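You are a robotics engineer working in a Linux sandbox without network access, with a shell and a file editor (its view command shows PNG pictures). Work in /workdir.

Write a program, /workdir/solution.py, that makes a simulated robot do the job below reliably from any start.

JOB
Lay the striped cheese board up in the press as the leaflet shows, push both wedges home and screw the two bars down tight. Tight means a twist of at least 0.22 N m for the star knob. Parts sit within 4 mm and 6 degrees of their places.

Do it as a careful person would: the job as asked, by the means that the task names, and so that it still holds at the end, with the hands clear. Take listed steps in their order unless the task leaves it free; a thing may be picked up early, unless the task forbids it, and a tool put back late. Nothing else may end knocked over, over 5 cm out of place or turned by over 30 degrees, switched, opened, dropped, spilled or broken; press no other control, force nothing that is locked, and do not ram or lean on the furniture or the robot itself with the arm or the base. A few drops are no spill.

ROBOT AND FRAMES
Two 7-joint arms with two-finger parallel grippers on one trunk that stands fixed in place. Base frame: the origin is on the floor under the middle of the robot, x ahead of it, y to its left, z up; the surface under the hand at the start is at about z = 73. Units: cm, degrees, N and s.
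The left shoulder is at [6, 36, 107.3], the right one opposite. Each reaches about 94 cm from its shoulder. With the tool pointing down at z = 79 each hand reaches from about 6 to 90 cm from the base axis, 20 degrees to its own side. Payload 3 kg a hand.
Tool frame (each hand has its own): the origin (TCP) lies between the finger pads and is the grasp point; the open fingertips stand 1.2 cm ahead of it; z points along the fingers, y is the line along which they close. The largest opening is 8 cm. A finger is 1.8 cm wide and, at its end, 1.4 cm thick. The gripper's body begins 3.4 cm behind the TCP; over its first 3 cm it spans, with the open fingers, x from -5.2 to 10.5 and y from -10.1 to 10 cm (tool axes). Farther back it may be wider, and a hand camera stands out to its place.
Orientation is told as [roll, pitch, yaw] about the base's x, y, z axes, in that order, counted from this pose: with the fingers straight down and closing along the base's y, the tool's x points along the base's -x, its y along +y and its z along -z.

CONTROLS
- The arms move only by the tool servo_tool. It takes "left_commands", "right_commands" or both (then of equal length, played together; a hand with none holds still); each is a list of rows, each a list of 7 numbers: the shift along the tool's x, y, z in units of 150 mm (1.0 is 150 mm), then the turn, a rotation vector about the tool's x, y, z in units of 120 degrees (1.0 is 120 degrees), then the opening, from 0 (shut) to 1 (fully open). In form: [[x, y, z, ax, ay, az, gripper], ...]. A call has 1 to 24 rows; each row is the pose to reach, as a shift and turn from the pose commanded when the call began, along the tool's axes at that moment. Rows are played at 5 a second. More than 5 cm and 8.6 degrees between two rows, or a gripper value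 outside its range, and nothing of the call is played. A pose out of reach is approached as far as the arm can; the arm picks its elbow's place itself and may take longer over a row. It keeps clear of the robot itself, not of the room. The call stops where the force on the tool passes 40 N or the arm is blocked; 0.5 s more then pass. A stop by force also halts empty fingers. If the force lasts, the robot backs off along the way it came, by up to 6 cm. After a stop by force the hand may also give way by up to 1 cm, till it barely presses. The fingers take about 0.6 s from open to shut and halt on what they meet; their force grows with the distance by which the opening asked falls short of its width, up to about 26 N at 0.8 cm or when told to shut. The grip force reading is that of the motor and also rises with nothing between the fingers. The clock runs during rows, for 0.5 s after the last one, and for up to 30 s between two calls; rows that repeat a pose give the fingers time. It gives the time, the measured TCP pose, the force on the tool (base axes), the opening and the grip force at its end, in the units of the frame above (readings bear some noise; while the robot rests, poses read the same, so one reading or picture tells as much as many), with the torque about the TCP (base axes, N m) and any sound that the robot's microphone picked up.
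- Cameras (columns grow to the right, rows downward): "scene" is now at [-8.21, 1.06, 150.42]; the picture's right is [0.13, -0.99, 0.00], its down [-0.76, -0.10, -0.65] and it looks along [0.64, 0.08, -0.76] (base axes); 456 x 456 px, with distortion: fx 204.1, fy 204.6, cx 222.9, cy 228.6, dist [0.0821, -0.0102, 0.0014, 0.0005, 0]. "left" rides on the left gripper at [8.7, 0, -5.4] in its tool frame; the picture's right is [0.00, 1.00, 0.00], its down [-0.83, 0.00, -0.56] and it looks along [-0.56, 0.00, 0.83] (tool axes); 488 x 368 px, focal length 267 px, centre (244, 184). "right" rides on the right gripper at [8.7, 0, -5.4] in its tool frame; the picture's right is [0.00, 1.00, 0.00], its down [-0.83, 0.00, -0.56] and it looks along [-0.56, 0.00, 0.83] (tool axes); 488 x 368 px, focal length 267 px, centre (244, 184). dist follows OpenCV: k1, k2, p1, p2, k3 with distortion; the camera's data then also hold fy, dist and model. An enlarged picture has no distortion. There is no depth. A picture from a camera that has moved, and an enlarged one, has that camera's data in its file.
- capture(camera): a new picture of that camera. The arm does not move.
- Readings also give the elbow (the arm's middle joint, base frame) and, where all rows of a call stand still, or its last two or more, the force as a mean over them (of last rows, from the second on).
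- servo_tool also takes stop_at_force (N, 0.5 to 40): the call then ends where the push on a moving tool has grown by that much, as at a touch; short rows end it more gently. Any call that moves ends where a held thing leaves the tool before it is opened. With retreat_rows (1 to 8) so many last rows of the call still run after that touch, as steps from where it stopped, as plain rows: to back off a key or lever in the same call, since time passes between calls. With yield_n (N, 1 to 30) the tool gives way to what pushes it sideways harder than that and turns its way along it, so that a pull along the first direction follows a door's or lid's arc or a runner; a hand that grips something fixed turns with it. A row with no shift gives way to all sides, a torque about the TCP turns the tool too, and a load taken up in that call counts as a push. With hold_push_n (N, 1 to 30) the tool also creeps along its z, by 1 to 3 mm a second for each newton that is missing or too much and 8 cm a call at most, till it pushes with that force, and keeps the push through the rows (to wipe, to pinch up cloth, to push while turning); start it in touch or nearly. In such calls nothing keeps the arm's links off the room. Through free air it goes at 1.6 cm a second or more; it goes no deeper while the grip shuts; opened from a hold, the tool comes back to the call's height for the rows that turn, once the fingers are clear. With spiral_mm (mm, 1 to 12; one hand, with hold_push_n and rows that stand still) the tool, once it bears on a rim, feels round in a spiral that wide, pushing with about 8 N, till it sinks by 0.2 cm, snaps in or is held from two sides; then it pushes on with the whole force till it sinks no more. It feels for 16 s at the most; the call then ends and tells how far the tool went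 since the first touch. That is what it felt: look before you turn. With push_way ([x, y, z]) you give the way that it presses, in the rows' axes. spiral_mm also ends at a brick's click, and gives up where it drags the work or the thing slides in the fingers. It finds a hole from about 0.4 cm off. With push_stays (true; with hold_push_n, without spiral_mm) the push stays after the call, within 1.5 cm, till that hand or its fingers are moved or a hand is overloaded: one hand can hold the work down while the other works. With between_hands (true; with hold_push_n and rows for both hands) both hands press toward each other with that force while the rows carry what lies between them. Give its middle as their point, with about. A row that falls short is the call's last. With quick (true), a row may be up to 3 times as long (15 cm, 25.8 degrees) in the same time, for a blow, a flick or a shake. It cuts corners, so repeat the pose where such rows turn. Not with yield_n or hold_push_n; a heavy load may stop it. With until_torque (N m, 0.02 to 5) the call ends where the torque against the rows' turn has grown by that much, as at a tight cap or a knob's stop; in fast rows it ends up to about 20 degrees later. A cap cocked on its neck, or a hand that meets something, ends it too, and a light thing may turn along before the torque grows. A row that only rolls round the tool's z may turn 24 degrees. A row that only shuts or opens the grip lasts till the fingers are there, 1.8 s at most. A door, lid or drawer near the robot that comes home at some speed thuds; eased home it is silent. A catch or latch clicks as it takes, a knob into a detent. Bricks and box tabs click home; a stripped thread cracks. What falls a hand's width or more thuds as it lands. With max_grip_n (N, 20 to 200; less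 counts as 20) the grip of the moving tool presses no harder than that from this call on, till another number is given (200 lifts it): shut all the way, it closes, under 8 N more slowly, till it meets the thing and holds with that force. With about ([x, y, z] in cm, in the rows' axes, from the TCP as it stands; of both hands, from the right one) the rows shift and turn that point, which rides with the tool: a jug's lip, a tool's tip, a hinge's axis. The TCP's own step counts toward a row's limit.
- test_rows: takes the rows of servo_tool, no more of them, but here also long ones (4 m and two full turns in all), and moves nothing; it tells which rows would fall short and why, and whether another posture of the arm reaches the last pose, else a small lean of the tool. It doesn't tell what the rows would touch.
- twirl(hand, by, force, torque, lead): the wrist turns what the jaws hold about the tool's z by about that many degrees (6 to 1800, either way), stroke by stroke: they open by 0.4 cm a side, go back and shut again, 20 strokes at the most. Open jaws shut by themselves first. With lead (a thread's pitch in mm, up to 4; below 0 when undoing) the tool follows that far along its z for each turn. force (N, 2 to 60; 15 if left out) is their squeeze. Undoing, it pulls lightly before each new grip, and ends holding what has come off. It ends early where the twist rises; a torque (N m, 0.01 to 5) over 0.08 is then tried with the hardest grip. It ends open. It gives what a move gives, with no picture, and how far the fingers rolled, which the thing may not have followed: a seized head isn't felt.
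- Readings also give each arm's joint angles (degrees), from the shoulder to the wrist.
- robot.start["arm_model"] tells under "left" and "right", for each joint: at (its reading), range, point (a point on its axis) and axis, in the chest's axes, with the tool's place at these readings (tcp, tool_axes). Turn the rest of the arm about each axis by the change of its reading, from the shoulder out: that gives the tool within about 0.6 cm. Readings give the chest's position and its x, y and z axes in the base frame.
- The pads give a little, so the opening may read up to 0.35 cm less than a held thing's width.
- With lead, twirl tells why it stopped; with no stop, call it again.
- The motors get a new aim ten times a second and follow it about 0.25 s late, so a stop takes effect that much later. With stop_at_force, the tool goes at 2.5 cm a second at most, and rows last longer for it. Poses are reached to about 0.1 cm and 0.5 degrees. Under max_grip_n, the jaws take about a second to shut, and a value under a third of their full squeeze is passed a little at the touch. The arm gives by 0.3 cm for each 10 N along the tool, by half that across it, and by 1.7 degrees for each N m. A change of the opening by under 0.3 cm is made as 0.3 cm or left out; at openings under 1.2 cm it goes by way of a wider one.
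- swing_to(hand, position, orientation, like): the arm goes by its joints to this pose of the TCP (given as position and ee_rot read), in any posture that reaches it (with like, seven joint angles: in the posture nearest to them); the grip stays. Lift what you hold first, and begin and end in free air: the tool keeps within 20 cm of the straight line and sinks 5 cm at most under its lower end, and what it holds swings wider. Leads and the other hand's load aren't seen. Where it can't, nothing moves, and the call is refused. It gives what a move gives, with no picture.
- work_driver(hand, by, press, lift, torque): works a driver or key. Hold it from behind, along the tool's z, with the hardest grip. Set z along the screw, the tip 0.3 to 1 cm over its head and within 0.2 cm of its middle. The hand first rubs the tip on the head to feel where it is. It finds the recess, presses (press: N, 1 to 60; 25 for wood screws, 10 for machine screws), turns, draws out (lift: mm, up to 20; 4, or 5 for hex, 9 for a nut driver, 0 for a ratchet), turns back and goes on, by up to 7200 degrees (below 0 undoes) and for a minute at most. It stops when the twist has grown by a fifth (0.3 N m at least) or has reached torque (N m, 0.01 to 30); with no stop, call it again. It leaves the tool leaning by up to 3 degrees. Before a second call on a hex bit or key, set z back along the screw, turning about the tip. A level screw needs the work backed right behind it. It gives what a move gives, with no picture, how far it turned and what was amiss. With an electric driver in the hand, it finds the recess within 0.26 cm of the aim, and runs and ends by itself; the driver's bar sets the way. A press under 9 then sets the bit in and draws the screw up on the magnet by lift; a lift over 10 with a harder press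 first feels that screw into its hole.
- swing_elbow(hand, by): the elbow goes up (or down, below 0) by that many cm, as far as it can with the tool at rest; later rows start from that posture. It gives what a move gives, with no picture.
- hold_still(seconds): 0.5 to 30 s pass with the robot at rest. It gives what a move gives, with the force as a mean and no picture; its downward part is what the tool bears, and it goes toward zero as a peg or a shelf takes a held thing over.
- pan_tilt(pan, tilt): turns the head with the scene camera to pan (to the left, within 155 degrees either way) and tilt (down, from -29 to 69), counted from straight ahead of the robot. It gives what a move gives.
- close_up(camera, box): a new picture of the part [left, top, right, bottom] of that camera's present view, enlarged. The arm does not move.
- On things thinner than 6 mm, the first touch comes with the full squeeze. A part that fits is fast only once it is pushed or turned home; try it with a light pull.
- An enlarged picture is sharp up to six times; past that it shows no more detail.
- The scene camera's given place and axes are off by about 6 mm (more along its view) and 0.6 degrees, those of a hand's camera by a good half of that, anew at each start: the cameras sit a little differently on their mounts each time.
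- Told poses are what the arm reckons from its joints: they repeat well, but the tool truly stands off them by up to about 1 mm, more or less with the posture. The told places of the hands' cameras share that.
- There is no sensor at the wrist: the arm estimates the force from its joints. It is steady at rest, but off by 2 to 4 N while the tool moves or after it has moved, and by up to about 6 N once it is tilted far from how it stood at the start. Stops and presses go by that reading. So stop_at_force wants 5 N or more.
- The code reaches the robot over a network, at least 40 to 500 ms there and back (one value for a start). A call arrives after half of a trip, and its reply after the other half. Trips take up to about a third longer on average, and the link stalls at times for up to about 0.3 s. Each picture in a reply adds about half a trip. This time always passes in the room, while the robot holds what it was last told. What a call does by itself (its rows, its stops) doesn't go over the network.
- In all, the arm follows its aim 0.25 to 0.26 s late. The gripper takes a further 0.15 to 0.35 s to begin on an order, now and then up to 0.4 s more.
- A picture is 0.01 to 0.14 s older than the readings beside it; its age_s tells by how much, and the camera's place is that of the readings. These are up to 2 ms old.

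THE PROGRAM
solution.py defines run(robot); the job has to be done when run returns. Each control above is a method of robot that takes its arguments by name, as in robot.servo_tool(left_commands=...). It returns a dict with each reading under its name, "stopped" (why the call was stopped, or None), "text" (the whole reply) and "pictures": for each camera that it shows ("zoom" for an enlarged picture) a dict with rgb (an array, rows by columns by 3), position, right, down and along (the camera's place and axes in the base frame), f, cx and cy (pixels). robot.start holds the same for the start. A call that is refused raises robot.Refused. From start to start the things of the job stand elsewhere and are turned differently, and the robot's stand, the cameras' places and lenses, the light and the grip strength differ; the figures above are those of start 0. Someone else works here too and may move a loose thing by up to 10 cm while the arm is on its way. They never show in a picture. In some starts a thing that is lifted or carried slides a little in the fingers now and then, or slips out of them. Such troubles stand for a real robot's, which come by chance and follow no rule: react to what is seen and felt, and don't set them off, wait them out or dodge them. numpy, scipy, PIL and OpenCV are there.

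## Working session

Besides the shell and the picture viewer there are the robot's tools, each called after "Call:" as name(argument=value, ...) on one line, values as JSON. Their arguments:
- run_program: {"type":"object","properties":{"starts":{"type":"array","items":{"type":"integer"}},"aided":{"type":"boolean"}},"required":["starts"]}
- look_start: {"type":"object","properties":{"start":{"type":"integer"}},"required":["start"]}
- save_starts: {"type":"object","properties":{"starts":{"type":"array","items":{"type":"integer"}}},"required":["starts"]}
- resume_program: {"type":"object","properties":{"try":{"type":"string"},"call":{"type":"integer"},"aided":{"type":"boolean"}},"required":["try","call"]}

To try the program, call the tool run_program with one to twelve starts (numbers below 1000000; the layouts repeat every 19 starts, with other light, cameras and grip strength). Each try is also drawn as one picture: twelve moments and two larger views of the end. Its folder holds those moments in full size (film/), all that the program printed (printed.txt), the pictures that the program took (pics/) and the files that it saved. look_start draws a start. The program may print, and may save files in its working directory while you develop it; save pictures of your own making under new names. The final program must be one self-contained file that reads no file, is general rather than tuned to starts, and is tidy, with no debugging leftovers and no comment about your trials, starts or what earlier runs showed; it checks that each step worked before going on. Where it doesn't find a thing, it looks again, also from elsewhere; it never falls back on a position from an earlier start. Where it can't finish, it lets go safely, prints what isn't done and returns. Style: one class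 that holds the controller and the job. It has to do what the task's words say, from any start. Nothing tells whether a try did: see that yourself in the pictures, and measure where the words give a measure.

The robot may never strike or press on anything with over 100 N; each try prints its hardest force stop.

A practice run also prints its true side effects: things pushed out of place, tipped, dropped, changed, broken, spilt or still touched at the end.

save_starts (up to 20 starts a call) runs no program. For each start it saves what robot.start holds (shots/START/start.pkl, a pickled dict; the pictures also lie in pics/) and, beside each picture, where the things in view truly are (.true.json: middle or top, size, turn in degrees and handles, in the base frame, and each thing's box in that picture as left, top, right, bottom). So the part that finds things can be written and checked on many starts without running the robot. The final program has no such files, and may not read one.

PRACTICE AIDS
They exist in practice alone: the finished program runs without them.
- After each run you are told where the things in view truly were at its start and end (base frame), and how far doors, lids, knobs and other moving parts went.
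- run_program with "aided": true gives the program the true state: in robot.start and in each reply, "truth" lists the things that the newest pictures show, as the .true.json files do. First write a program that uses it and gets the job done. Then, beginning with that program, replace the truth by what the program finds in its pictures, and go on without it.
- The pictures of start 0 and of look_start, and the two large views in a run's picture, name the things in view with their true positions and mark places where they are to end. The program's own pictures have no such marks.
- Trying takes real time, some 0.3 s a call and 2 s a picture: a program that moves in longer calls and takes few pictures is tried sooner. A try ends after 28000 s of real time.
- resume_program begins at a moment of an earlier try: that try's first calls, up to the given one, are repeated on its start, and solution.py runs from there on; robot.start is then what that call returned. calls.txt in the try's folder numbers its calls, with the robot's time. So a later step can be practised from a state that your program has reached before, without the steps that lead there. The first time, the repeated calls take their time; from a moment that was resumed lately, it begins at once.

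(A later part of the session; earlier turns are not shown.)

```bash
cd /workdir && cat src/70_job.py src/89_dev.py src/90_run.py; cat build.sh final.sh x.py
```

```text
    # ---------------------------------------------------------------- putting in place

    def placing(self, hand, grasp, step):
        """The tool's pose that lands a part so gripped for its step, or None if there is none."""
        if (not grasp.trusted or step.kind == "knob" and abs(grasp.grip[0, 3]) > 0.3
                or step.kind == "wedge" and abs(grasp.grip[1, 1]) < 0.95):
            return None
        tools = [self.press @ step.landing @ twin @ inverse(grasp.grip)
                 for twin in SHAPES[step.kind].twins]
        tools = [tool for tool in tools if angle_between(tool[:3, 2], -UP) < step.lean]
        for tool in sorted(tools, key=lambda tool: self.winding(hand, tool)):
            if self.comfortable(hand, tool) and self.headroom(
                    tool, grasp.width + 0.4, self.obstacles(tool[:3, 3], 22), 0.4) > -0.35:
                return tool
        return None

    def place_press(self, at):
        for part in self.seated:
            part.at = at @ inverse(self.press) @ part.at
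        self.press = at

    def look_at_press(self, hand, also=()):
        """Finds the press anew, since it stands loose; gives the two views."""
        def refined(guess):
            blockers = [moved_planes(guess @ inverse(self.press), planes)
                        for planes in self.solids(self.seated + list(also))[5:]]
            guesses = [turned(guess, UP * yaw) for yaw in (-1.5, 0, 1.5)]
            at = self.hunt(views, PRESS, guesses, (1.2, 1.2, 0), 0.23, 1, blockers)[0]
            at = self.fit(views, PRESS, at, 0.3, SLIDING, blockers)
            self.log("press", hand, at[:3, 3], turn_of(at)[2], self.support(views, PRESS, at, blockers))  # DEV
            return Record(at=at, score=self.support(views, PRESS, at, blockers))

        views = self.look_twice(hand, carry(self.press, corners((-12, -13, 0), (12, 13, 3))),
                                (0, 7, 0))
        finds = [refined(self.press)]
        if finds[0].score < 0.45:
            far = [turned(self.press, UP * yaw) for yaw in range(-30, 31, 3)]
            finds += map(refined, self.hunt(views, PRESS, far, (11, 11, 0), 0.47, 3))
        best = max(finds, key=lambda find: find.score)
        if best.score > LEAST_SCORE:
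            self.place_press(best.at)
        return views

    def aim(self, step):
        """Holds the part near its landing and measures both; gives the tool's pose there."""
        held, views = self.held, []
        above = raised(self.placing(held.hand, held, step), step.clear + 1.5)
        for aside in (-4.5, 4.5) if step.kind == "bar" else (0,):
            go = self.hover if aside else self.travel
            go(held.hand, above @ pose((0, aside, 0)))
            views.append(self.regard_load())
            load = carry(self.tool(held.hand) @ held.grip, 1.06 * held.part.shape.skin)
            ahead = carry(inverse(views[-1].camera), load)[:, 2] > 1
            mask_out(views[-1], project(views[-1], load[ahead]))
        blockers = self.solids(self.seated)[5:]
        fits = [self.fit(views, PRESS, at, 0.25, RESTING, blockers) for at in [self.press]
                + self.hunt(views, PRESS, [self.press], (0.5, 0.5, 0), 0.1, 1, blockers)]
        scores = [self.support(views, PRESS, at, blockers) for at in fits]
        at = fits[1] if scores[1] > scores[0] + 0.03 else fits[0]
        self.log("aim", held.hand, (at - self.press)[:3, 3], turn_of(at)[2], self.support(views, PRESS, at, blockers), at is fits[0])  # DEV
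        if max(scores) > 0.3:
            self.place_press(at)
        else:
            self.look_at_press(OTHER[held.hand])
        return self.placing(held.hand, held, step)

    def set_down(self, step):
        """Feels the held part down onto its landing, each further time a little beside it."""
        held, hand, tool = self.held, self.held.hand, self.aim(step)
        if tool is None:
            return
        nudge = np.array(step.nudges[step.tries % len(step.nudges)])
        step.tries += 1
        tool = turned(pose(self.press[:3, :2] @ nudge[:2]) @ tool, UP * nudge[2])
        if np.linalg.norm((tool - self.tool(hand))[:2, 3]) > 1.5:
            self.travel(hand, raised(tool, step.clear + 1.5))
        self.settle(hand, raised(tool, step.clear + 1))
        self.touch(hand, raised(tool, -0.4), 5, 0.25)
        short = self.tool(hand)[2, 3] - tool[2, 3]
        self.log("down", short, (self.tool(hand) - tool)[:2, 3], self.force(hand), self.reading["stopped"] and self.reading["stopped"][25:70])  # DEV
        before = held.grip
        if held.part.shape.ends or self.width(hand) < 0.8:
            self.regard_load()
        if (short > 0.5 or abs(turn_of(held.grip @ inverse(before))[1]) > 2
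                or step.kind == "wedge" and not self.start_wedge(hand)
                or step.kind == "knob" and not self.start_thread(hand)):
            self.move(hand, raised(self.tool(hand), step.clear + 1.5 - short), 1.0)
            held.trusted = step.tries % 4 > 0
            return
        held.part.at = self.tool(hand) @ held.grip
        if step.kind != "knob":
            self.let_go(hand, 0.55)
        self.finish(hand, held.part, step)

    def on_track(self, part, step):
        """Whether a part lies rightly turned between its landing and its seat."""
        at = inverse(self.press) @ part.at
        offset = (at - step.seat)[:3, 3]
        if step.kind == "knob":
            return np.linalg.norm(offset[:2]) < 0.8 and abs(offset[2]) < 1 and at[2, 2] > 0.85
        track = np.array([[step.seat[:3, 3], step.landing[:3, 3] + 0.01]])
        return (off_lines(at[None, :3, 3], track).min() < (0.7 if step.kind == "bar" else 0.35)
                and any(close(step.seat, at @ twin, 3, 10) for twin in part.shape.twins))

    def in_seat(self, part, step):
        offset = (part.at - self.press @ step.seat)[:3, 3]
        miss = abs(offset[2]) if step.kind in ("bar", "knob") else np.linalg.norm(offset)
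        return part.score > 0.3 and miss < 0.35 and self.on_track(part, step)

    def pose_at_press(self, hand, place):
        """A hand, this one if it can, and its pose at a place in the press, closing along x."""
        for hand, yaw in itertools.product((hand, OTHER[hand]), (-90, 90)):
            tool = self.press @ self.hand_pose(place, yaw * SIDE[hand])
            if self.comfortable(hand, tool):
                return hand, tool
        raise RuntimeError("the press is out of reach")

    def push_strip(self, hand, step):
        """Slides a strip against the others with the flanks of both fingers."""
        flank = SHAPES[step.kind].half[1] + 0.9
        begin, end = max(step.landing[1, 3] - flank - 0.5, -9.65), step.seat[1, 3] - flank
        hand, tool = self.pose_at_press(hand, (0, begin, FINGERTIP + 0.5))
        way = self.press[:3, 1]
        self.opening[hand] = 5.2
        self.travel(hand, raised(tool, 4))
        self.settle(hand, raised(tool, 2.2))
        self.touch(hand, tool, 7, 0.45)
        tool = self.tool(hand)
        self.touch(hand, pose(way * (end - begin + 0.12)) @ tool, 6, 0.25)
        self.log("pushed", hand, carry(inverse(self.press), self.tool(hand)[:3, 3]) - (0, end, 1.72), self.force(hand), bool(self.reading["stopped"]))  # DEV
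        eased = pose(-0.25 * way) @ self.tool(hand)
        self.play(hand, [eased] + self.line(hand, eased, raised(eased, 4), 1.5))

    def press_wedge(self, hand, step):
        """Pushes a wedge down with the shut fingers till it sinks no more."""
        hand, tool = self.pose_at_press(hand, step.seat[:3, 3] + UP * (WEDGE.half[2] + FINGERTIP))
        self.opening[hand] = 0
        self.travel(hand, raised(tool, 3.5))
        self.touch(hand, tool, 5, 0.25)
        for force in (20, 30, 30, 30):
            height = self.tool(hand)[2, 3]
            self.play(hand, [self.tool(hand)] * 10, hold_push_n=force)
            self.log("wedge", force, (self.tool(hand) - tool)[:3, 3], self.force(hand))  # DEV
            if force == 30 and height - self.tool(hand)[2, 3] < 0.08:
                break
        self.move(hand, raised(tool, 5), 1.0)

    def start_wedge(self, hand):
        """Pushes the held wedge into its pocket, so that it cannot tip; True if it went in."""
        start = self.tool(hand)
        self.touch(hand, raised(start, -2.1), 33, 0.25)
        self.log("started", (self.tool(hand) - start)[:3, 3], self.force(hand), self.reading["stopped"])  # DEV
        return self.tool(hand)[2, 3] < start[2, 3] - 0.5

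    def start_thread(self, hand):
        """Turns the held knob a little way down its stud; True if it then withstands a pull."""
        start = self.tool(hand)
        axis = pose((start @ self.held.grip)[:3, 3])
        self.play(hand, [axis @ spin(-UP * angle) @ inverse(axis) @ start
                         for angle in (0, *range(0, 121, 8))], hold_push_n=5)
        self.log("started", (self.tool(hand) - start)[:3, 3], self.force(hand), self.reading["stopped"])  # DEV
        self.move(hand, raised(self.tool(hand), 0.15), 0.1)
        start = self.tool(hand); self.log("eased", self.force(hand))  # DEV
        holds = self.touch(hand, raised(self.tool(hand), 1.4), 6, 0.07)
        self.log("pulled", holds, (self.tool(hand) - start)[:3, 3], self.force(hand), self.reading["stopped"])  # DEV
        return holds and self.width(hand) > 3

    def twirl(self, hand, angle, squeeze):
        """Turns the knob between the fingers unless its twist rises; gives how far they rolled."""
        self.held = None
        self.reading = self.robot.twirl(hand=hand, by=angle, force=squeeze, torque=TWIST, lead=LEAD)
        self.log("twirl", self.reading["fingers rolled"], carry(inverse(self.press), self.tool(hand)[:3, 3]), self.reading[hand + "_joint angles"][2], self.reading["stopped"])  # DEV
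        return self.reading["fingers rolled"]

    def run_down(self, hand):
        """Spins the held knob most of the way down its stud and leaves it."""
        for _ in range(2):
            self.twirl(hand, RUN_DOWN / 2, 15)
        self.let_go(hand)

    def wring(self, hand):
        """Turns a knob on with the hardest grip till the fingers slip; True if it felt tight."""
        idle, twists = self.twist(hand), []
        self.jaws(hand, 0, max_grip_n=200)
        while len(twists) < 8 and self.width(hand) > 3:
            self.move(hand, turned(self.tool(hand), -9 * UP))
            twists.append(self.twist(hand) - idle)
            if len(twists) >= 3 and np.mean(twists[-3:]) > TIGHT:
                self.log("wrung", idle, np.array(twists))  # DEV
                return True
        self.log("not wrung", idle, np.array(twists))  # DEV
        return False

    def turn_tight(self, hand):
        """Turns the knob between the fingers tight; gives how far it went, or None if it failed."""
        rolled = 0
        for _ in range(6):
            rolled += self.twirl(hand, 360, 30)
            if self.wring(hand):
                return rolled
            if self.width(hand) < 3:
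                break
        return None

    def tighten(self, step):
        """Takes a knob on its stud by two flats and turns it tight; gives by how much it went."""
        hand, part = self.nearest_hand(self.press @ step.seat), step.part
        self.straighten(hand)
        part.at = pose((self.press @ step.seat)[:3, 3])
        if self.inspect(part) < 0.3 or not self.on_track(part, step):
            self.look_at_press(hand)
            part.at = self.press @ step.seat
        tool = min((self.hand_pose(np.r_[part.at[:2, 3], (self.press @ step.seat)[2, 3] + 0.8],
                                   bearing(part.at[:3, 0]) + yaw) for yaw in range(0, 360, 60)),
                   key=lambda tool: self.winding(hand, tool))
        self.opening[hand] = 5.4
        self.travel(hand, raised(tool, 3.5))
        self.settle(hand, raised(tool, 3))
        self.touch(hand, tool, 7, 0.45)
        if self.tool(hand)[2, 3] > tool[2, 3] + 0.6:
            self.move(hand, raised(tool, 4), 1.0)
            raise InterruptedError("the fingers find no room round a knob")
        give = self.turn_tight(hand)
        self.let_go(hand)
        return give

    def go_round_knobs(self, steps):
        """Tightens the knobs in turn till none gives any more, since each loads its neighbour."""
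        firm = 0
        for step in steps * 6:
            give = None
            with self.patience():
                give = self.tighten(step)
            firm = firm + 1 if give is not None and give < 45 else 0
            if firm == len(steps):
                return
        raise RuntimeError("a knob does not stay tight")

    def finish(self, hand, part, step):
        """Takes a landed part the rest of its way, then looks whether it sits in its seat."""
        self.lost = step.part = part
        part.at = self.press @ step.landing
        self.loose.append(part)
        try:
            if step.kind == "knob" and self.held:
                self.run_down(hand)
            elif step.kind == "knob":
                self.tighten(step)
            elif step.kind == "wedge":
                self.press_wedge(hand, step)
            elif step.kind != "bar":
                self.push_strip(hand, step)
            part.at = self.press @ step.seat
            hand = min(SIDE, key=lambda hand: np.linalg.norm((self.tool(hand) - part.at)[:3, 3]))
            views = self.look_at_press(hand, [part])
        finally:
            self.loose.pop()
        part.at = self.press @ step.seat
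        found = self.refound(views, part)
        self.log("confirm", step.kind, (found.at - part.at)[:3, 3], turn_of(inverse(part.at) @ found.at), found.score, self.truth_error(part))  # DEV
        if not self.in_seat(found, step):
            self.inspect(found)
        if self.in_seat(found, step):
            self.seated.append(part)
            self.lost, step.done = None, True
        elif found.score > 0.3:
            self.loose.append(found)
            self.lost, self.stray = None, found

    # ---------------------------------------------------------------- the job

    @staticmethod
    def plan():
        """The leaflet's steps: where in the press each part is set down, and where it ends."""
        def step(kind, seat, beside, clear, lean, nudges, depth=None):
            return Record(kind=kind, seat=seat, landing=pose(beside) @ seat, clear=clear, lean=lean,
                          nudges=[(0, 0, 0)] * 2 + nudges, depth=depth or SHAPES[kind].depth,
                          tries=0, drags=0, searched=False, part=None, done=False)

        along = [(x, 0, 0) for x in (0.12, -0.12, 0.24, -0.24)]
        around = [(x, y, 0) for radius in (0.12, 0.22, 0.32)
                  for x, y in circle(radius, 4)[[0, 2, 1, 3]]]
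        edges = FENCE - np.cumsum([2 * SHAPES[kind].half[1] for kind in PATTERN])
        seats = [pose(SHAPES[kind].half * (0, 1, 1) + (0, edge, 0))
                 for kind, edge in zip(PATTERN, edges)]
        steps = [step(kind, seat, (0, -1.9, 0), 2.4, 14, along)
                 for kind, seat in zip(PATTERN[:-1], seats)]
        steps += [step(PATTERN[-1], seats[-1], (0, -0.25, 0.75), 1.9, 4, along, 0.75)]
        steps += [step("wedge", pose((x, -9.8, 2.3), turn(UP * -90)), UP * 1.5, 1.2, 26, along)
                  for x in (3.3, -3.3)]
        steps += [step("bar", pose((x, 0, 3.4), turn(UP * 90)), UP * 0, 3.5, 14,
                       [(0, 0, 0.4), (0, 0, -0.4)] + around) for x, _ in STUDS[::2]]
        steps += [step("knob", pose((*STUDS[k], 5.75)), UP * 0.62, 0.7, 5, around)
                  for k in range(4)]
        return steps

    def advance(self, step):
        """Does the next thing that brings a step nearer to its end."""
        self.log("joints", *[np.round(self.reading[h + "_joint angles"][:3]) for h in SIDE])  # DEV
        if self.held:
            if self.placing(self.held.hand, self.held, step) is None:
                self.change_grip(step)
            else:
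                self.set_down(step)
        elif self.lost or not self.lying(step.kind):
            self.search_again(step.kind, self.lost.at if self.lost else self.press)
            if not self.lying(step.kind):
                if step.searched:
                    raise RuntimeError(f"no {step.kind} is to be found")
                step.searched, self.decoys = True, []
            on_press = [part for part in self.lying(step.kind) if self.over_press(part.at)]
            self.lost, self.stray = None, on_press[0] if on_press else None
        else:
            self.take_up(step)

    def carry_out(self, step):
        self.log("STEP", step.kind, step.seat[:3, 3])  # DEV
        for _ in range(45):
            pause = self.troubled or not self.held
            with self.patience():
                for hand in SIDE if pause else ():
                    self.straighten(hand)
                self.advance(step)
            if self.held and self.width(self.held.hand) < 0.8:
                self.lost, self.lost.at = self.held.part, self.tool(self.held.hand)
                self.held = None
            if step.done:
                self.checkpoint()  # DEV
                return
            if self.reading["t"] > TIME_CAP: break  # DEV
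        raise RuntimeError(f"a {step.kind} will not go to its place")

    def clear_hands(self):
        """Lowers what is held till it rests, lets go and parks both hands."""
        if self.held:
            hand = self.held.hand
            with contextlib.suppress(self.robot.Refused):
                self.touch(hand, raised(self.tool(hand), BENCH - self.tool(hand)[2, 3]), 6, 0.5)
                self.let_go(hand)
        for hand in SIDE if self.clutter is not None else ():
            with contextlib.suppress(InterruptedError, self.robot.Refused):
                self.park(hand)

    def get_ready(self):
        if self.restore(): return  # DEV
        for _ in range(3):
            with self.patience():
                return self.get_to_know_bench()
        raise RuntimeError("the cameras do not make out the press")

    def run(self):
        steps = self.plan()
        self.steps = steps  # DEV
        try:
            self.get_ready()
            self.checkpoint()  # DEV
            for step in steps:
                if step.done or not WANTED(self, step): continue  # DEV
                if len(self.seated) >= STOP_AFTER: raise RuntimeError("enough")  # DEV
                self.carry_out(step)
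            self.go_round_knobs(steps[-4:])
        except Exception as trouble:
            import traceback; self.log(traceback.format_exc())  # DEV
            left = [step.kind + " strip" * (step.kind in PATTERN)
                    for step in steps if not step.done]
            print(f"Stopped: {trouble}. Not done: {', '.join(left + ['tightening'])}.")
        self.clear_hands()

    def log(self, *what):  # DEV
        print("%.0f" % self.reading["t"], *[np.round(w, 2) if isinstance(w, (float, np.floating, np.ndarray)) else w for w in what], file=open("log.txt", "a"))  # DEV

    def truth_error(self, part):  # DEV
        things = [t for t in getattr(self.robot, "last_truth", None) or () if part.kind in t["name"].split()]  # DEV
        if not things: return ""  # DEV
        t = min(things, key=lambda t: np.linalg.norm(part.at[:3, 3] - t["centre"]))  # DEV
        return "ERR %s yaw %s tilt %s" % (np.round(part.at[:3, 3] - t["centre"], 2), t["yaw"], t["tilt"])  # DEV

    def checkpoint(self):  # DEV
        import pickle  # DEV
        slim = lambda parts: [(p.kind, p.at, p.score) for p in parts]  # DEV
        state = {k: getattr(self, k) for k in ("mount_error", "balance", "press", "ground", "far_edge", "clutter", "decoys", "leaflets")}  # DEV
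        pickle.dump((state, slim(self.loose), slim(self.seated)), open("state%d.pkl" % len(self.seated), "wb"))  # DEV
        self.log("CHECKPOINT", len(self.seated), "call", self.robot.calls)  # DEV

    def restore(self):  # DEV
        if not STATE: return False  # DEV
        import pickle, base64, zlib  # DEV
        state, loose, seated = pickle.loads(zlib.decompress(base64.b64decode(STATE)))  # DEV
        vars(self).update(state); self.ground = np.float64(self.ground); self.clutter = np.float64(self.clutter); self.ground_tree = cKDTree(self.ground[:, :2])  # DEV
        self.loose, self.seated = ([Record(kind=k, shape=SHAPES[k], at=at, score=s, misses=0, doubts=0) for k, at, s in parts] for parts in (loose, seated))  # DEV
        for step, part in zip(self.steps, self.seated): step.done, step.part = True, part  # DEV
        return True  # DEV


class Spy:  # DEV
    def __init__(self, robot): self.robot, self.calls, self.last_truth, self.start, self.Refused = robot, 0, None, robot.start, robot.Refused  # DEV
    def __getattr__(self, name):  # DEV
        def call(**options):  # DEV
            reply = getattr(self.robot, name)(**options); self.calls += 1  # DEV
            if name in ("capture", "close_up"): self.last_truth = reply.get("truth")  # DEV
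            odd = {k: str(v)[:110] for k, v in reply.items() if k not in self.start and not any(w in k for w in ("truth", "rolled", "strokes", "mean", "allow", "taken"))}  # DEV
            if odd or "limit" in str(reply.get("stopped")): print("   call", self.calls, odd, reply.get("stopped"), file=open("log.txt", "a"))  # DEV
            return reply  # DEV
        return call  # DEV
STATE, STOP_AFTER, TIME_CAP, WANTED = None, 99, 3300, lambda job, step: True  # DEV
def run(robot):
    np.set_printoptions(precision=2, suppress=True, linewidth=200); robot = Spy(robot)  # DEV
    CheeseBoardJob(robot).run()
#!/bin/bash
# build.sh [experiment.py]
cd /workdir; cat src/[0-9]*.py $1 > solution.py; python3 -c "import ast;ast.parse(open('solution.py').read())"
#!/bin/bash
cd /workdir; cat src/[0-9]*.py | grep -v "# DEV$" | python3 -c "
import sys,re
s=sys.stdin.read()
s=re.sub(r'\n+def run\(robot\)','\n\n\ndef run(robot)',s)
s=re.sub(r'\n+(def |class |@func)',r'\n\n\n\1',s).replace('lru_cache(None)\n\n\n','lru_cache(None)\n')
open('solution.py','w').write(s)"; python3 lint.py
TIME_CAP=4200
```

Call:
run_program(starts=[132,134,135,136,138,139,140,141])

```text
start 132: the program ran to its end; ended at 2339 s after 1112 calls; force stops 0; side effects: none; picture: runs/037_start132/film.png
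truly, at the start (base frame, cm): brown hardwood strip middle [68.5, 18.8, 75.3], turned -91.0 degrees; cream hardwood strip middle [68.8, -25.6, 75.3], turned -89.0 degrees; red hardwood strip middle [69.1, 28.0, 75.3], turned -90.0 degrees; cream hardwood strip middle [68.5, 23.4, 75.3], turned -91.0 degrees; orange hardwood strip middle [43.3, 3.1, 74.8], turned 36.0 degrees; brown hardwood strip middle [69.1, -30.2, 75.3], turned -90.0 degrees; orange hardwood strip middle [68.5, 37.2, 75.3], turned -91.0 degrees; cream hardwood strip middle [68.8, -21.0, 75.3], turned -89.0 degrees; red hardwood strip middle [69.1, -34.8, 75.3], turned -90.0 degrees; cream hardwood strip middle [77.9, 44.3, 75.3], turned -87.0 degrees; brown hardwood strip middle [68.8, 32.6, 75.3], turned -89.0 degrees; oak wedge middle [93.9, -25.6, 76.5], turned -162.0 degrees; oak wedge middle [80.4, -41.8, 76.5], turned 58.0 degrees; clamping bar middle [45.0, 28.8, 75.1], turned -55.0 degrees; clamping bar middle [46.2, -22.6, 75.0], turned 76.0 degrees; star knob middle [93.1, 37.8, 75.3], turned 99.0 degrees
truly, at the end (base frame, cm): brown hardwood strip middle [66.3, -5.9, 78.0], turned -90.0 degrees; cream hardwood strip middle [66.2, -1.3, 78.0], turned -90.0 degrees; red hardwood strip middle [66.1, 8.1, 78.0], turned -90.0 degrees; cream hardwood strip middle [66.2, 9.5, 78.0], turned -90.0 degrees; orange hardwood strip middle [66.1, 0.5, 78.0], turned -90.0 degrees; brown hardwood strip middle [66.1, 2.7, 78.0], turned -90.0 degrees; orange hardwood strip middle [66.2, 4.9, 78.0], turned -90.0 degrees; cream hardwood strip middle [66.2, 6.7, 78.0], turned -90.0 degrees; red hardwood strip middle [66.1, -2.7, 78.0], turned -90.0 degrees; cream hardwood strip middle [66.2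, -4.1, 78.0], turned -90.0 degrees; brown hardwood strip middle [66.3, 11.3, 78.0], turned -90.0 degrees; oak wedge middle [62.9, -8.5, 79.2], turned -90.0 degrees; oak wedge middle [69.5, -8.6, 79.2], turned -90.0 degrees; clamping bar middle [74.3, 1.2, 80.3], turned -90.0 degrees; clamping bar middle [58.0, 1.3, 80.3], turned 90.0 degrees; star knob middle [74.4, -11.0, 82.6], turned -122.0 degrees
Trying again: the orange is not where it was
Trying again: stopped in row 10 (left hand): the held thing left the tool; the commanded pose is now the measured one
Trying again: the knob slipped out

start 134: the program ran to its end; ended at 2233 s after 1035 calls; force stops 0; side effects: none; picture: runs/037_start134/film.png
truly, at the start (base frame, cm): brown hardwood strip middle [68.5, 23.8, 75.3], turned -91.0 degrees; cream hardwood strip middle [68.8, -20.6, 75.3], turned -89.0 degrees; red hardwood strip middle [69.1, 33.0, 75.3], turned -90.0 degrees; cream hardwood strip middle [68.5, 28.4, 75.3], turned -91.0 degrees; orange hardwood strip middle [68.8, -11.4, 75.3], turned -89.0 degrees; brown hardwood strip middle [69.1, -25.2, 75.3], turned -90.0 degrees; orange hardwood strip middle [68.5, 42.2, 75.3], turned -91.0 degrees; cream hardwood strip middle [68.8, -16.0, 75.3], turned -89.0 degrees; red hardwood strip middle [69.1, -29.8, 75.3], turned -90.0 degrees; cream hardwood strip middle [44.8, 39.2, 74.9], turned 140.0 degrees; brown hardwood strip middle [68.8, 37.6, 75.3], turned -89.0 degrees; oak wedge middle [94.4, -26.0, 76.5], turned 87.0 degrees; oak wedge middle [84.7, -30.9, 76.5], turned -138.0 degrees; clamping bar middle [46.4, 13.9, 75.1], turned 72.0 degrees; clamping bar middle [53.1, -34.9, 75.4], turned 173.0 degrees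; star knob middle [91.6, 31.3, 75.3], turned 99.0 degrees
truly, at the end (base frame, cm): brown hardwood strip middle [66.1, -0.9, 78.0], turned -90.0 degrees; cream hardwood strip middle [66.2, 3.7, 78.0], turned -90.0 degrees; red hardwood strip middle [66.1, 13.1, 78.0], turned -90.0 degrees; cream hardwood strip middle [66.2, 14.5, 78.0], turned -90.0 degrees; orange hardwood strip middle [66.0, 5.5, 78.0], turned -90.0 degrees; brown hardwood strip middle [66.0, 7.7, 78.0], turned -90.0 degrees; orange hardwood strip middle [66.1, 9.9, 78.0], turned -90.0 degrees; cream hardwood strip middle [66.1, 11.7, 78.0], turned -90.0 degrees; red hardwood strip middle [66.1, 2.3, 78.0], turned -90.0 degrees; cream hardwood strip middle [66.1, 0.9, 78.0], turned -90.0 degrees; brown hardwood strip middle [66.1, 16.3, 78.0], turned -90.0 degrees; oak wedge middle [62.8, -3.5, 79.2], turned -90.0 degrees; oak wedge middle [69.4, -3.6, 79.2], turned -90.0 degrees; clamping bar middle [57.9, 6.2, 80.3], turned 90.0 degrees; clamping bar middle [74.2, 6.1, 80.3], turned -90.0 degrees; star knob middle [58.0, 18.4, 82.6], turned 78.0 degrees

start 135: the program ran to its end; ended at 1805 s after 1113 calls; force stops 1, the hardest at 40 N; side effects: none; picture: runs/037_start135/film.png
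truly, at the start (base frame, cm): brown hardwood strip middle [68.5, 13.8, 75.3], turned -91.0 degrees; cream hardwood strip middle [68.8, -30.6, 75.3], turned -89.0 degrees; red hardwood strip middle [44.8, 23.0, 74.8], turned -154.0 degrees; cream hardwood strip middle [68.5, 18.4, 75.3], turned -91.0 degrees; orange hardwood strip middle [46.2, -5.7, 74.9], turned -20.0 degrees; brown hardwood strip middle [69.1, -35.2, 75.3], turned -90.0 degrees; orange hardwood strip middle [68.5, 32.2, 75.3], turned -91.0 degrees; cream hardwood strip middle [68.8, -26.0, 75.3], turned -89.0 degrees; red hardwood strip middle [69.1, -39.8, 75.3], turned -90.0 degrees; cream hardwood strip middle [68.5, 36.8, 75.3], turned -91.0 degrees; brown hardwood strip middle [67.5, 24.7, 75.3], turned 77.0 degrees; oak wedge middle [78.7, -53.0, 74.2], turned -96.0 degrees; oak wedge middle [87.1, -42.7, 76.5], turned 108.0 degrees; clamping bar middle [53.0, 26.2, 75.4], turned -90.0 degrees; clamping bar middle [53.0, -33.8, 75.4], turned -90.0 degrees; star knob middle [83.0, 39.2, 75.3], turned 72.0 degrees
truly, at the end (base frame, cm): brown hardwood strip middle [66.3, -10.9, 78.0], turned -90.0 degrees; cream hardwood strip middle [66.3, 1.7, 78.0], turned 90.0 degrees; red hardwood strip middle [66.4, 3.1, 78.0], turned 90.0 degrees; cream hardwood strip middle [66.3, 4.5, 78.0], turned -90.0 degrees; orange hardwood strip middle [66.3, -4.5, 78.0], turned 90.0 degrees; brown hardwood strip middle [66.3, -2.3, 78.0], turned 90.0 degrees; orange hardwood strip middle [66.4, -0.1, 78.0], turned 90.0 degrees; cream hardwood strip middle [66.3, -9.1, 78.0], turned 90.0 degrees; red hardwood strip middle [66.4, -7.7, 78.0], turned 90.0 degrees; cream hardwood strip middle [66.2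, -6.3, 78.0], turned 90.0 degrees; brown hardwood strip middle [66.3, 6.3, 78.0], turned 90.0 degrees; oak wedge middle [78.7, -53.0, 74.2], turned -96.0 degrees; oak wedge middle [62.0, -26.0, 76.5], turned -30.0 degrees; clamping bar middle [53.0, 26.2, 75.4], turned -90.0 degrees; clamping bar middle [53.0, -33.8, 75.4], turned -90.0 degrees; star knob middle [83.0, 39.2, 75.3], turned 72.0 degrees
Trying again: the wedge is not where it was
Trying again: the wedge slipped out
Stopped: a wedge will not go to its place. Not done: wedge, wedge, bar, bar, knob, knob, knob, knob, tightening.

start 136: the program ran to its end; ended at 2197 s after 975 calls; force stops 0; side effects: none; picture: runs/037_start136/film.png
truly, at the start (base frame, cm): brown hardwood strip middle [68.5, 18.8, 75.3], turned -91.0 degrees; cream hardwood strip middle [44.2, -16.6, 74.1], turned -4.0 degrees; red hardwood strip middle [69.1, 28.0, 75.3], turned -90.0 degrees; cream hardwood strip middle [68.5, 23.4, 75.3], turned -91.0 degrees; orange hardwood strip middle [68.8, -16.4, 75.3], turned -89.0 degrees; brown hardwood strip middle [69.1, -30.2, 75.3], turned -90.0 degrees; orange hardwood strip middle [68.5, 37.2, 75.3], turned -91.0 degrees; cream hardwood strip middle [68.8, -21.0, 75.3], turned -89.0 degrees; red hardwood strip middle [69.1, -34.8, 75.3], turned -90.0 degrees; cream hardwood strip middle [68.5, 41.8, 75.3], turned -91.0 degrees; brown hardwood strip middle [68.8, 32.6, 75.3], turned -89.0 degrees; oak wedge middle [81.1, -25.2, 76.5], turned 112.0 degrees; oak wedge middle [84.0, -38.4, 76.5], turned -79.0 degrees; clamping bar middle [53.0, 31.2, 75.4], turned -90.0 degrees; clamping bar middle [53.0, -28.8, 75.4], turned -90.0 degrees; star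 knob middle [93.7, 40.3, 75.3], turned -53.0 degrees
truly, at the end (base frame, cm): brown hardwood strip middle [66.0, -6.0, 78.0], turned -90.0 degrees; cream hardwood strip middle [66.2, -4.2, 78.0], turned -90.0 degrees; red hardwood strip middle [66.1, 8.0, 78.0], turned -90.0 degrees; cream hardwood strip middle [66.1, 9.4, 78.0], turned -90.0 degrees; orange hardwood strip middle [66.0, 0.4, 78.0], turned -90.0 degrees; brown hardwood strip middle [66.1, 2.6, 78.0], turned -90.0 degrees; orange hardwood strip middle [66.1, 4.8, 78.0], turned -90.0 degrees; cream hardwood strip middle [66.1, 6.6, 78.0], turned -90.0 degrees; red hardwood strip middle [66.1, -2.8, 78.0], turned -90.0 degrees; cream hardwood strip middle [66.2, -1.4, 78.0], turned -90.0 degrees; brown hardwood strip middle [66.2, 11.2, 78.0], turned -90.0 degrees; oak wedge middle [62.8, -8.6, 79.2], turned -91.0 degrees; oak wedge middle [69.4, -8.7, 79.2], turned -90.0 degrees; clamping bar middle [57.8, 1.1, 80.3], turned -90.0 degrees; clamping bar middle [74.2, 1.1, 80.3], turned -90.0 degrees; star knob middle [57.9, -11.0, 82.6], turned -28.0 degrees

start 138: the program ran to its end; ended at 2666 s after 1082 calls; force stops 0; side effects: none; picture: runs/037_start138/film.png
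truly, at the start (base frame, cm): brown hardwood strip middle [68.5, 23.8, 75.3], turned -91.0 degrees; cream hardwood strip middle [68.8, -20.6, 75.3], turned -89.0 degrees; red hardwood strip middle [69.1, 33.0, 75.3], turned -90.0 degrees; cream hardwood strip middle [43.1, 36.6, 74.1], turned 169.0 degrees; orange hardwood strip middle [68.8, -11.4, 75.3], turned -89.0 degrees; brown hardwood strip middle [69.1, -25.2, 75.3], turned -90.0 degrees; orange hardwood strip middle [68.5, 42.2, 75.3], turned -91.0 degrees; cream hardwood strip middle [68.8, -16.0, 75.3], turned -89.0 degrees; red hardwood strip middle [69.1, -29.8, 75.3], turned -90.0 degrees; cream hardwood strip middle [72.0, 50.8, 75.3], turned -89.0 degrees; brown hardwood strip middle [68.8, 37.6, 75.3], turned -89.0 degrees; oak wedge middle [93.8, -26.0, 76.5], turned 54.0 degrees; oak wedge middle [85.5, -37.0, 76.5], turned -138.0 degrees; clamping bar middle [53.0, 36.2, 75.4], turned -90.0 degrees; clamping bar middle [53.0, -23.8, 75.4], turned -90.0 degrees; star knob middle [94.4, 32.9, 75.3], turned -26.0 degrees
truly, at the end (base frame, cm): brown hardwood strip middle [66.0, -0.9, 78.0], turned -90.0 degrees; cream hardwood strip middle [66.1, 11.7, 78.0], turned -90.0 degrees; red hardwood strip middle [66.1, 13.1, 78.0], turned -90.0 degrees; cream hardwood strip middle [66.1, 3.7, 78.0], turned 90.0 degrees; orange hardwood strip middle [66.1, 5.5, 78.0], turned -90.0 degrees; brown hardwood strip middle [66.1, 7.7, 78.0], turned -90.0 degrees; orange hardwood strip middle [66.1, 9.9, 78.0], turned -90.0 degrees; cream hardwood strip middle [66.2, 14.5, 78.0], turned -90.0 degrees; red hardwood strip middle [66.0, 2.3, 78.0], turned -90.0 degrees; cream hardwood strip middle [66.1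, 0.9, 78.0], turned -90.0 degrees; brown hardwood strip middle [66.2, 16.3, 78.0], turned -90.0 degrees; oak wedge middle [62.8, -3.5, 79.2], turned -91.0 degrees; oak wedge middle [69.4, -3.6, 79.2], turned -91.0 degrees; clamping bar middle [74.3, 6.1, 80.3], turned -91.0 degrees; clamping bar middle [57.8, 6.3, 80.3], turned -90.0 degrees; star knob middle [57.9, -5.9, 82.6], turned -4.0 degrees

start 139: the program ran to its end; ended at 2627 s after 1077 calls; force stops 0; side effects: none; picture: runs/037_start139/film.png
truly, at the start (base frame, cm): brown hardwood strip middle [68.5, 18.8, 75.3], turned -91.0 degrees; cream hardwood strip middle [68.8, -25.6, 75.3], turned -89.0 degrees; red hardwood strip middle [69.1, 28.0, 75.3], turned -90.0 degrees; cream hardwood strip middle [68.5, 23.4, 75.3], turned -91.0 degrees; orange hardwood strip middle [68.8, -16.4, 75.3], turned -89.0 degrees; brown hardwood strip middle [69.1, -30.2, 75.3], turned -90.0 degrees; orange hardwood strip middle [68.5, 37.2, 75.3], turned -91.0 degrees; cream hardwood strip middle [68.8, -21.0, 75.3], turned -89.0 degrees; red hardwood strip middle [69.1, -34.8, 75.3], turned -90.0 degrees; cream hardwood strip middle [55.1, 30.3, 75.3], turned 0.0 degrees; brown hardwood strip middle [68.8, 32.6, 75.3], turned -89.0 degrees; oak wedge middle [81.2, -40.5, 76.5], turned 23.0 degrees; oak wedge middle [88.3, -38.8, 76.5], turned 81.0 degrees; clamping bar middle [46.7, 16.6, 75.1], turned 71.0 degrees; clamping bar middle [53.0, -28.8, 75.4], turned -90.0 degrees; star knob middle [84.8, 45.0, 75.3], turned 23.0 degrees
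truly, at the end (base frame, cm): brown hardwood strip middle [66.3, -5.9, 78.0], turned -89.0 degrees; cream hardwood strip middle [66.4, -4.1, 78.0], turned -89.0 degrees; red hardwood strip middle [66.2, 8.1, 78.0], turned -89.0 degrees; cream hardwood strip middle [66.2, 9.5, 78.0], turned -89.0 degrees; orange hardwood strip middle [66.2, 0.5, 78.0], turned 91.0 degrees; brown hardwood strip middle [66.2, 2.7, 78.0], turned -89.0 degrees; orange hardwood strip middle [66.2, 4.9, 78.0], turned -89.0 degrees; cream hardwood strip middle [66.2, 6.7, 78.0], turned -89.0 degrees; red hardwood strip middle [66.3, -2.7, 78.0], turned -89.0 degrees; cream hardwood strip middle [66.3, -1.3, 78.0], turned 91.0 degrees; brown hardwood strip middle [66.1, 11.3, 78.0], turned -89.0 degrees; oak wedge middle [69.7, -8.5, 79.2], turned -90.0 degrees; oak wedge middle [63.1, -8.6, 79.2], turned -89.0 degrees; clamping bar middle [58.0, 1.1, 80.3], turned 91.0 degrees; clamping bar middle [74.4, 1.2, 80.3], turned -89.0 degrees; star knob middle [74.4, 13.5, 82.6], turned -147.0 degrees
Trying again: the orange is not where it was
Trying again: stopped in row 4 (right hand): the held thing left the tool; the commanded pose is now the measured one
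Trying again: the fingers find no room round the orange

start 140: the program ran to its end; ended at 2254 s after 1078 calls; force stops 0; side effects: none; picture: runs/037_start140/film.png
truly, at the start (base frame, cm): brown hardwood strip middle [68.5, 23.8, 75.3], turned -91.0 degrees; cream hardwood strip middle [76.5, -22.9, 75.3], turned -90.0 degrees; red hardwood strip middle [69.1, 33.0, 75.3], turned -90.0 degrees; cream hardwood strip middle [68.5, 28.4, 75.3], turned -91.0 degrees; orange hardwood strip middle [68.8, -11.4, 75.3], turned -89.0 degrees; brown hardwood strip middle [74.4, -35.9, 75.3], turned -92.0 degrees; orange hardwood strip middle [68.5, 42.2, 75.3], turned -91.0 degrees; cream hardwood strip middle [68.8, -16.0, 75.3], turned -89.0 degrees; red hardwood strip middle [69.1, -29.8, 75.3], turned -90.0 degrees; cream hardwood strip middle [68.5, 46.8, 75.3], turned -91.0 degrees; brown hardwood strip middle [68.8, 37.6, 75.3], turned -89.0 degrees; oak wedge middle [85.6, -29.8, 76.5], turned -83.0 degrees; oak wedge middle [92.7, -27.0, 76.5], turned -60.0 degrees; clamping bar middle [53.0, 36.2, 75.4], turned -90.0 degrees; clamping bar middle [44.1, -23.5, 75.1], turned -136.0 degrees; star knob middle [90.3, 36.5, 75.3], turned 14.0 degrees
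truly, at the end (base frame, cm): brown hardwood strip middle [66.2, 7.7, 78.0], turned -90.0 degrees; cream hardwood strip middle [66.2, 3.7, 78.0], turned -90.0 degrees; red hardwood strip middle [66.3, 13.1, 78.0], turned -90.0 degrees; cream hardwood strip middle [66.2, 14.5, 78.0], turned -90.0 degrees; orange hardwood strip middle [66.2, 5.5, 78.0], turned -90.0 degrees; brown hardwood strip middle [66.2, -0.9, 78.0], turned 90.0 degrees; orange hardwood strip middle [66.2, 9.9, 78.0], turned -90.0 degrees; cream hardwood strip middle [66.2, 11.7, 78.0], turned -90.0 degrees; red hardwood strip middle [66.2, 2.3, 78.0], turned -90.0 degrees; cream hardwood strip middle [66.2, 0.9, 78.0], turned -90.0 degrees; brown hardwood strip middle [66.2, 16.3, 78.0], turned 93.0 degrees; oak wedge middle [69.6, -3.6, 79.2], turned -90.0 degrees; oak wedge middle [63.0, -3.6, 79.2], turned -90.0 degrees; clamping bar middle [74.4, 6.2, 80.3], turned -90.0 degrees; clamping bar middle [58.0, 6.3, 80.3], turned -90.0 degrees; star knob middle [58.1, 18.4, 82.6], turned -95.0 degrees
Trying again: stopped in row 6 (left hand): the held thing left the tool; the commanded pose is now the measured one
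Trying again: the cream slipped out

start 141: the program ran to its end; ended at 2164 s after 940 calls; force stops 0; side effects: none; picture: runs/037_start141/film.png
truly, at the start (base frame, cm): brown hardwood strip middle [45.7, 26.4, 74.1], turned -2.0 degrees; cream hardwood strip middle [68.8, -20.6, 75.3], turned -89.0 degrees; red hardwood strip middle [69.1, 33.0, 75.3], turned -90.0 degrees; cream hardwood strip middle [68.5, 28.4, 75.3], turned -91.0 degrees; orange hardwood strip middle [68.8, -11.4, 75.3], turned -89.0 degrees; brown hardwood strip middle [67.1, -29.6, 75.3], turned -87.0 degrees; orange hardwood strip middle [68.5, 42.2, 75.3], turned -91.0 degrees; cream hardwood strip middle [68.8, -16.0, 75.3], turned -89.0 degrees; red hardwood strip middle [44.4, -15.6, 74.1], turned 5.0 degrees; cream hardwood strip middle [68.5, 46.8, 75.3], turned -91.0 degrees; brown hardwood strip middle [68.8, 37.6, 75.3], turned -89.0 degrees; oak wedge middle [83.4, -36.7, 76.5], turned 69.0 degrees; oak wedge middle [84.2, -23.2, 76.5], turned -80.0 degrees; clamping bar middle [53.0, 36.2, 75.4], turned -90.0 degrees; clamping bar middle [53.0, -23.8, 75.4], turned -90.0 degrees; star knob middle [91.2, 43.9, 75.3], turned -86.0 degrees
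truly, at the end (base frame, cm): brown hardwood strip middle [66.1, -1.0, 78.0], turned 90.0 degrees; cream hardwood strip middle [66.1, 3.6, 78.0], turned -90.0 degrees; red hardwood strip middle [66.1, 13.0, 78.0], turned -90.0 degrees; cream hardwood strip middle [66.1, 14.4, 78.0], turned -90.0 degrees; orange hardwood strip middle [66.1, 5.4, 78.0], turned -90.0 degrees; brown hardwood strip middle [66.0, 7.6, 78.0], turned -90.0 degrees; orange hardwood strip middle [66.1, 9.8, 78.0], turned -90.0 degrees; cream hardwood strip middle [66.1, 11.6, 78.0], turned -90.0 degrees; red hardwood strip middle [66.0, 2.2, 78.0], turned -90.0 degrees; cream hardwood strip middle [66.1, 0.8, 78.0], turned -90.0 degrees; brown hardwood strip middle [66.1, 16.2, 78.0], turned -90.0 degrees; oak wedge middle [62.7, -3.6, 79.2], turned -91.0 degrees; oak wedge middle [69.3, -3.7, 79.2], turned -91.0 degrees; clamping bar middle [74.2, 6.0, 80.3], turned -91.0 degrees; clamping bar middle [57.9, 6.2, 80.3], turned -91.0 degrees; star knob middle [58.0, 18.4, 82.6], turned -96.0 degrees
```

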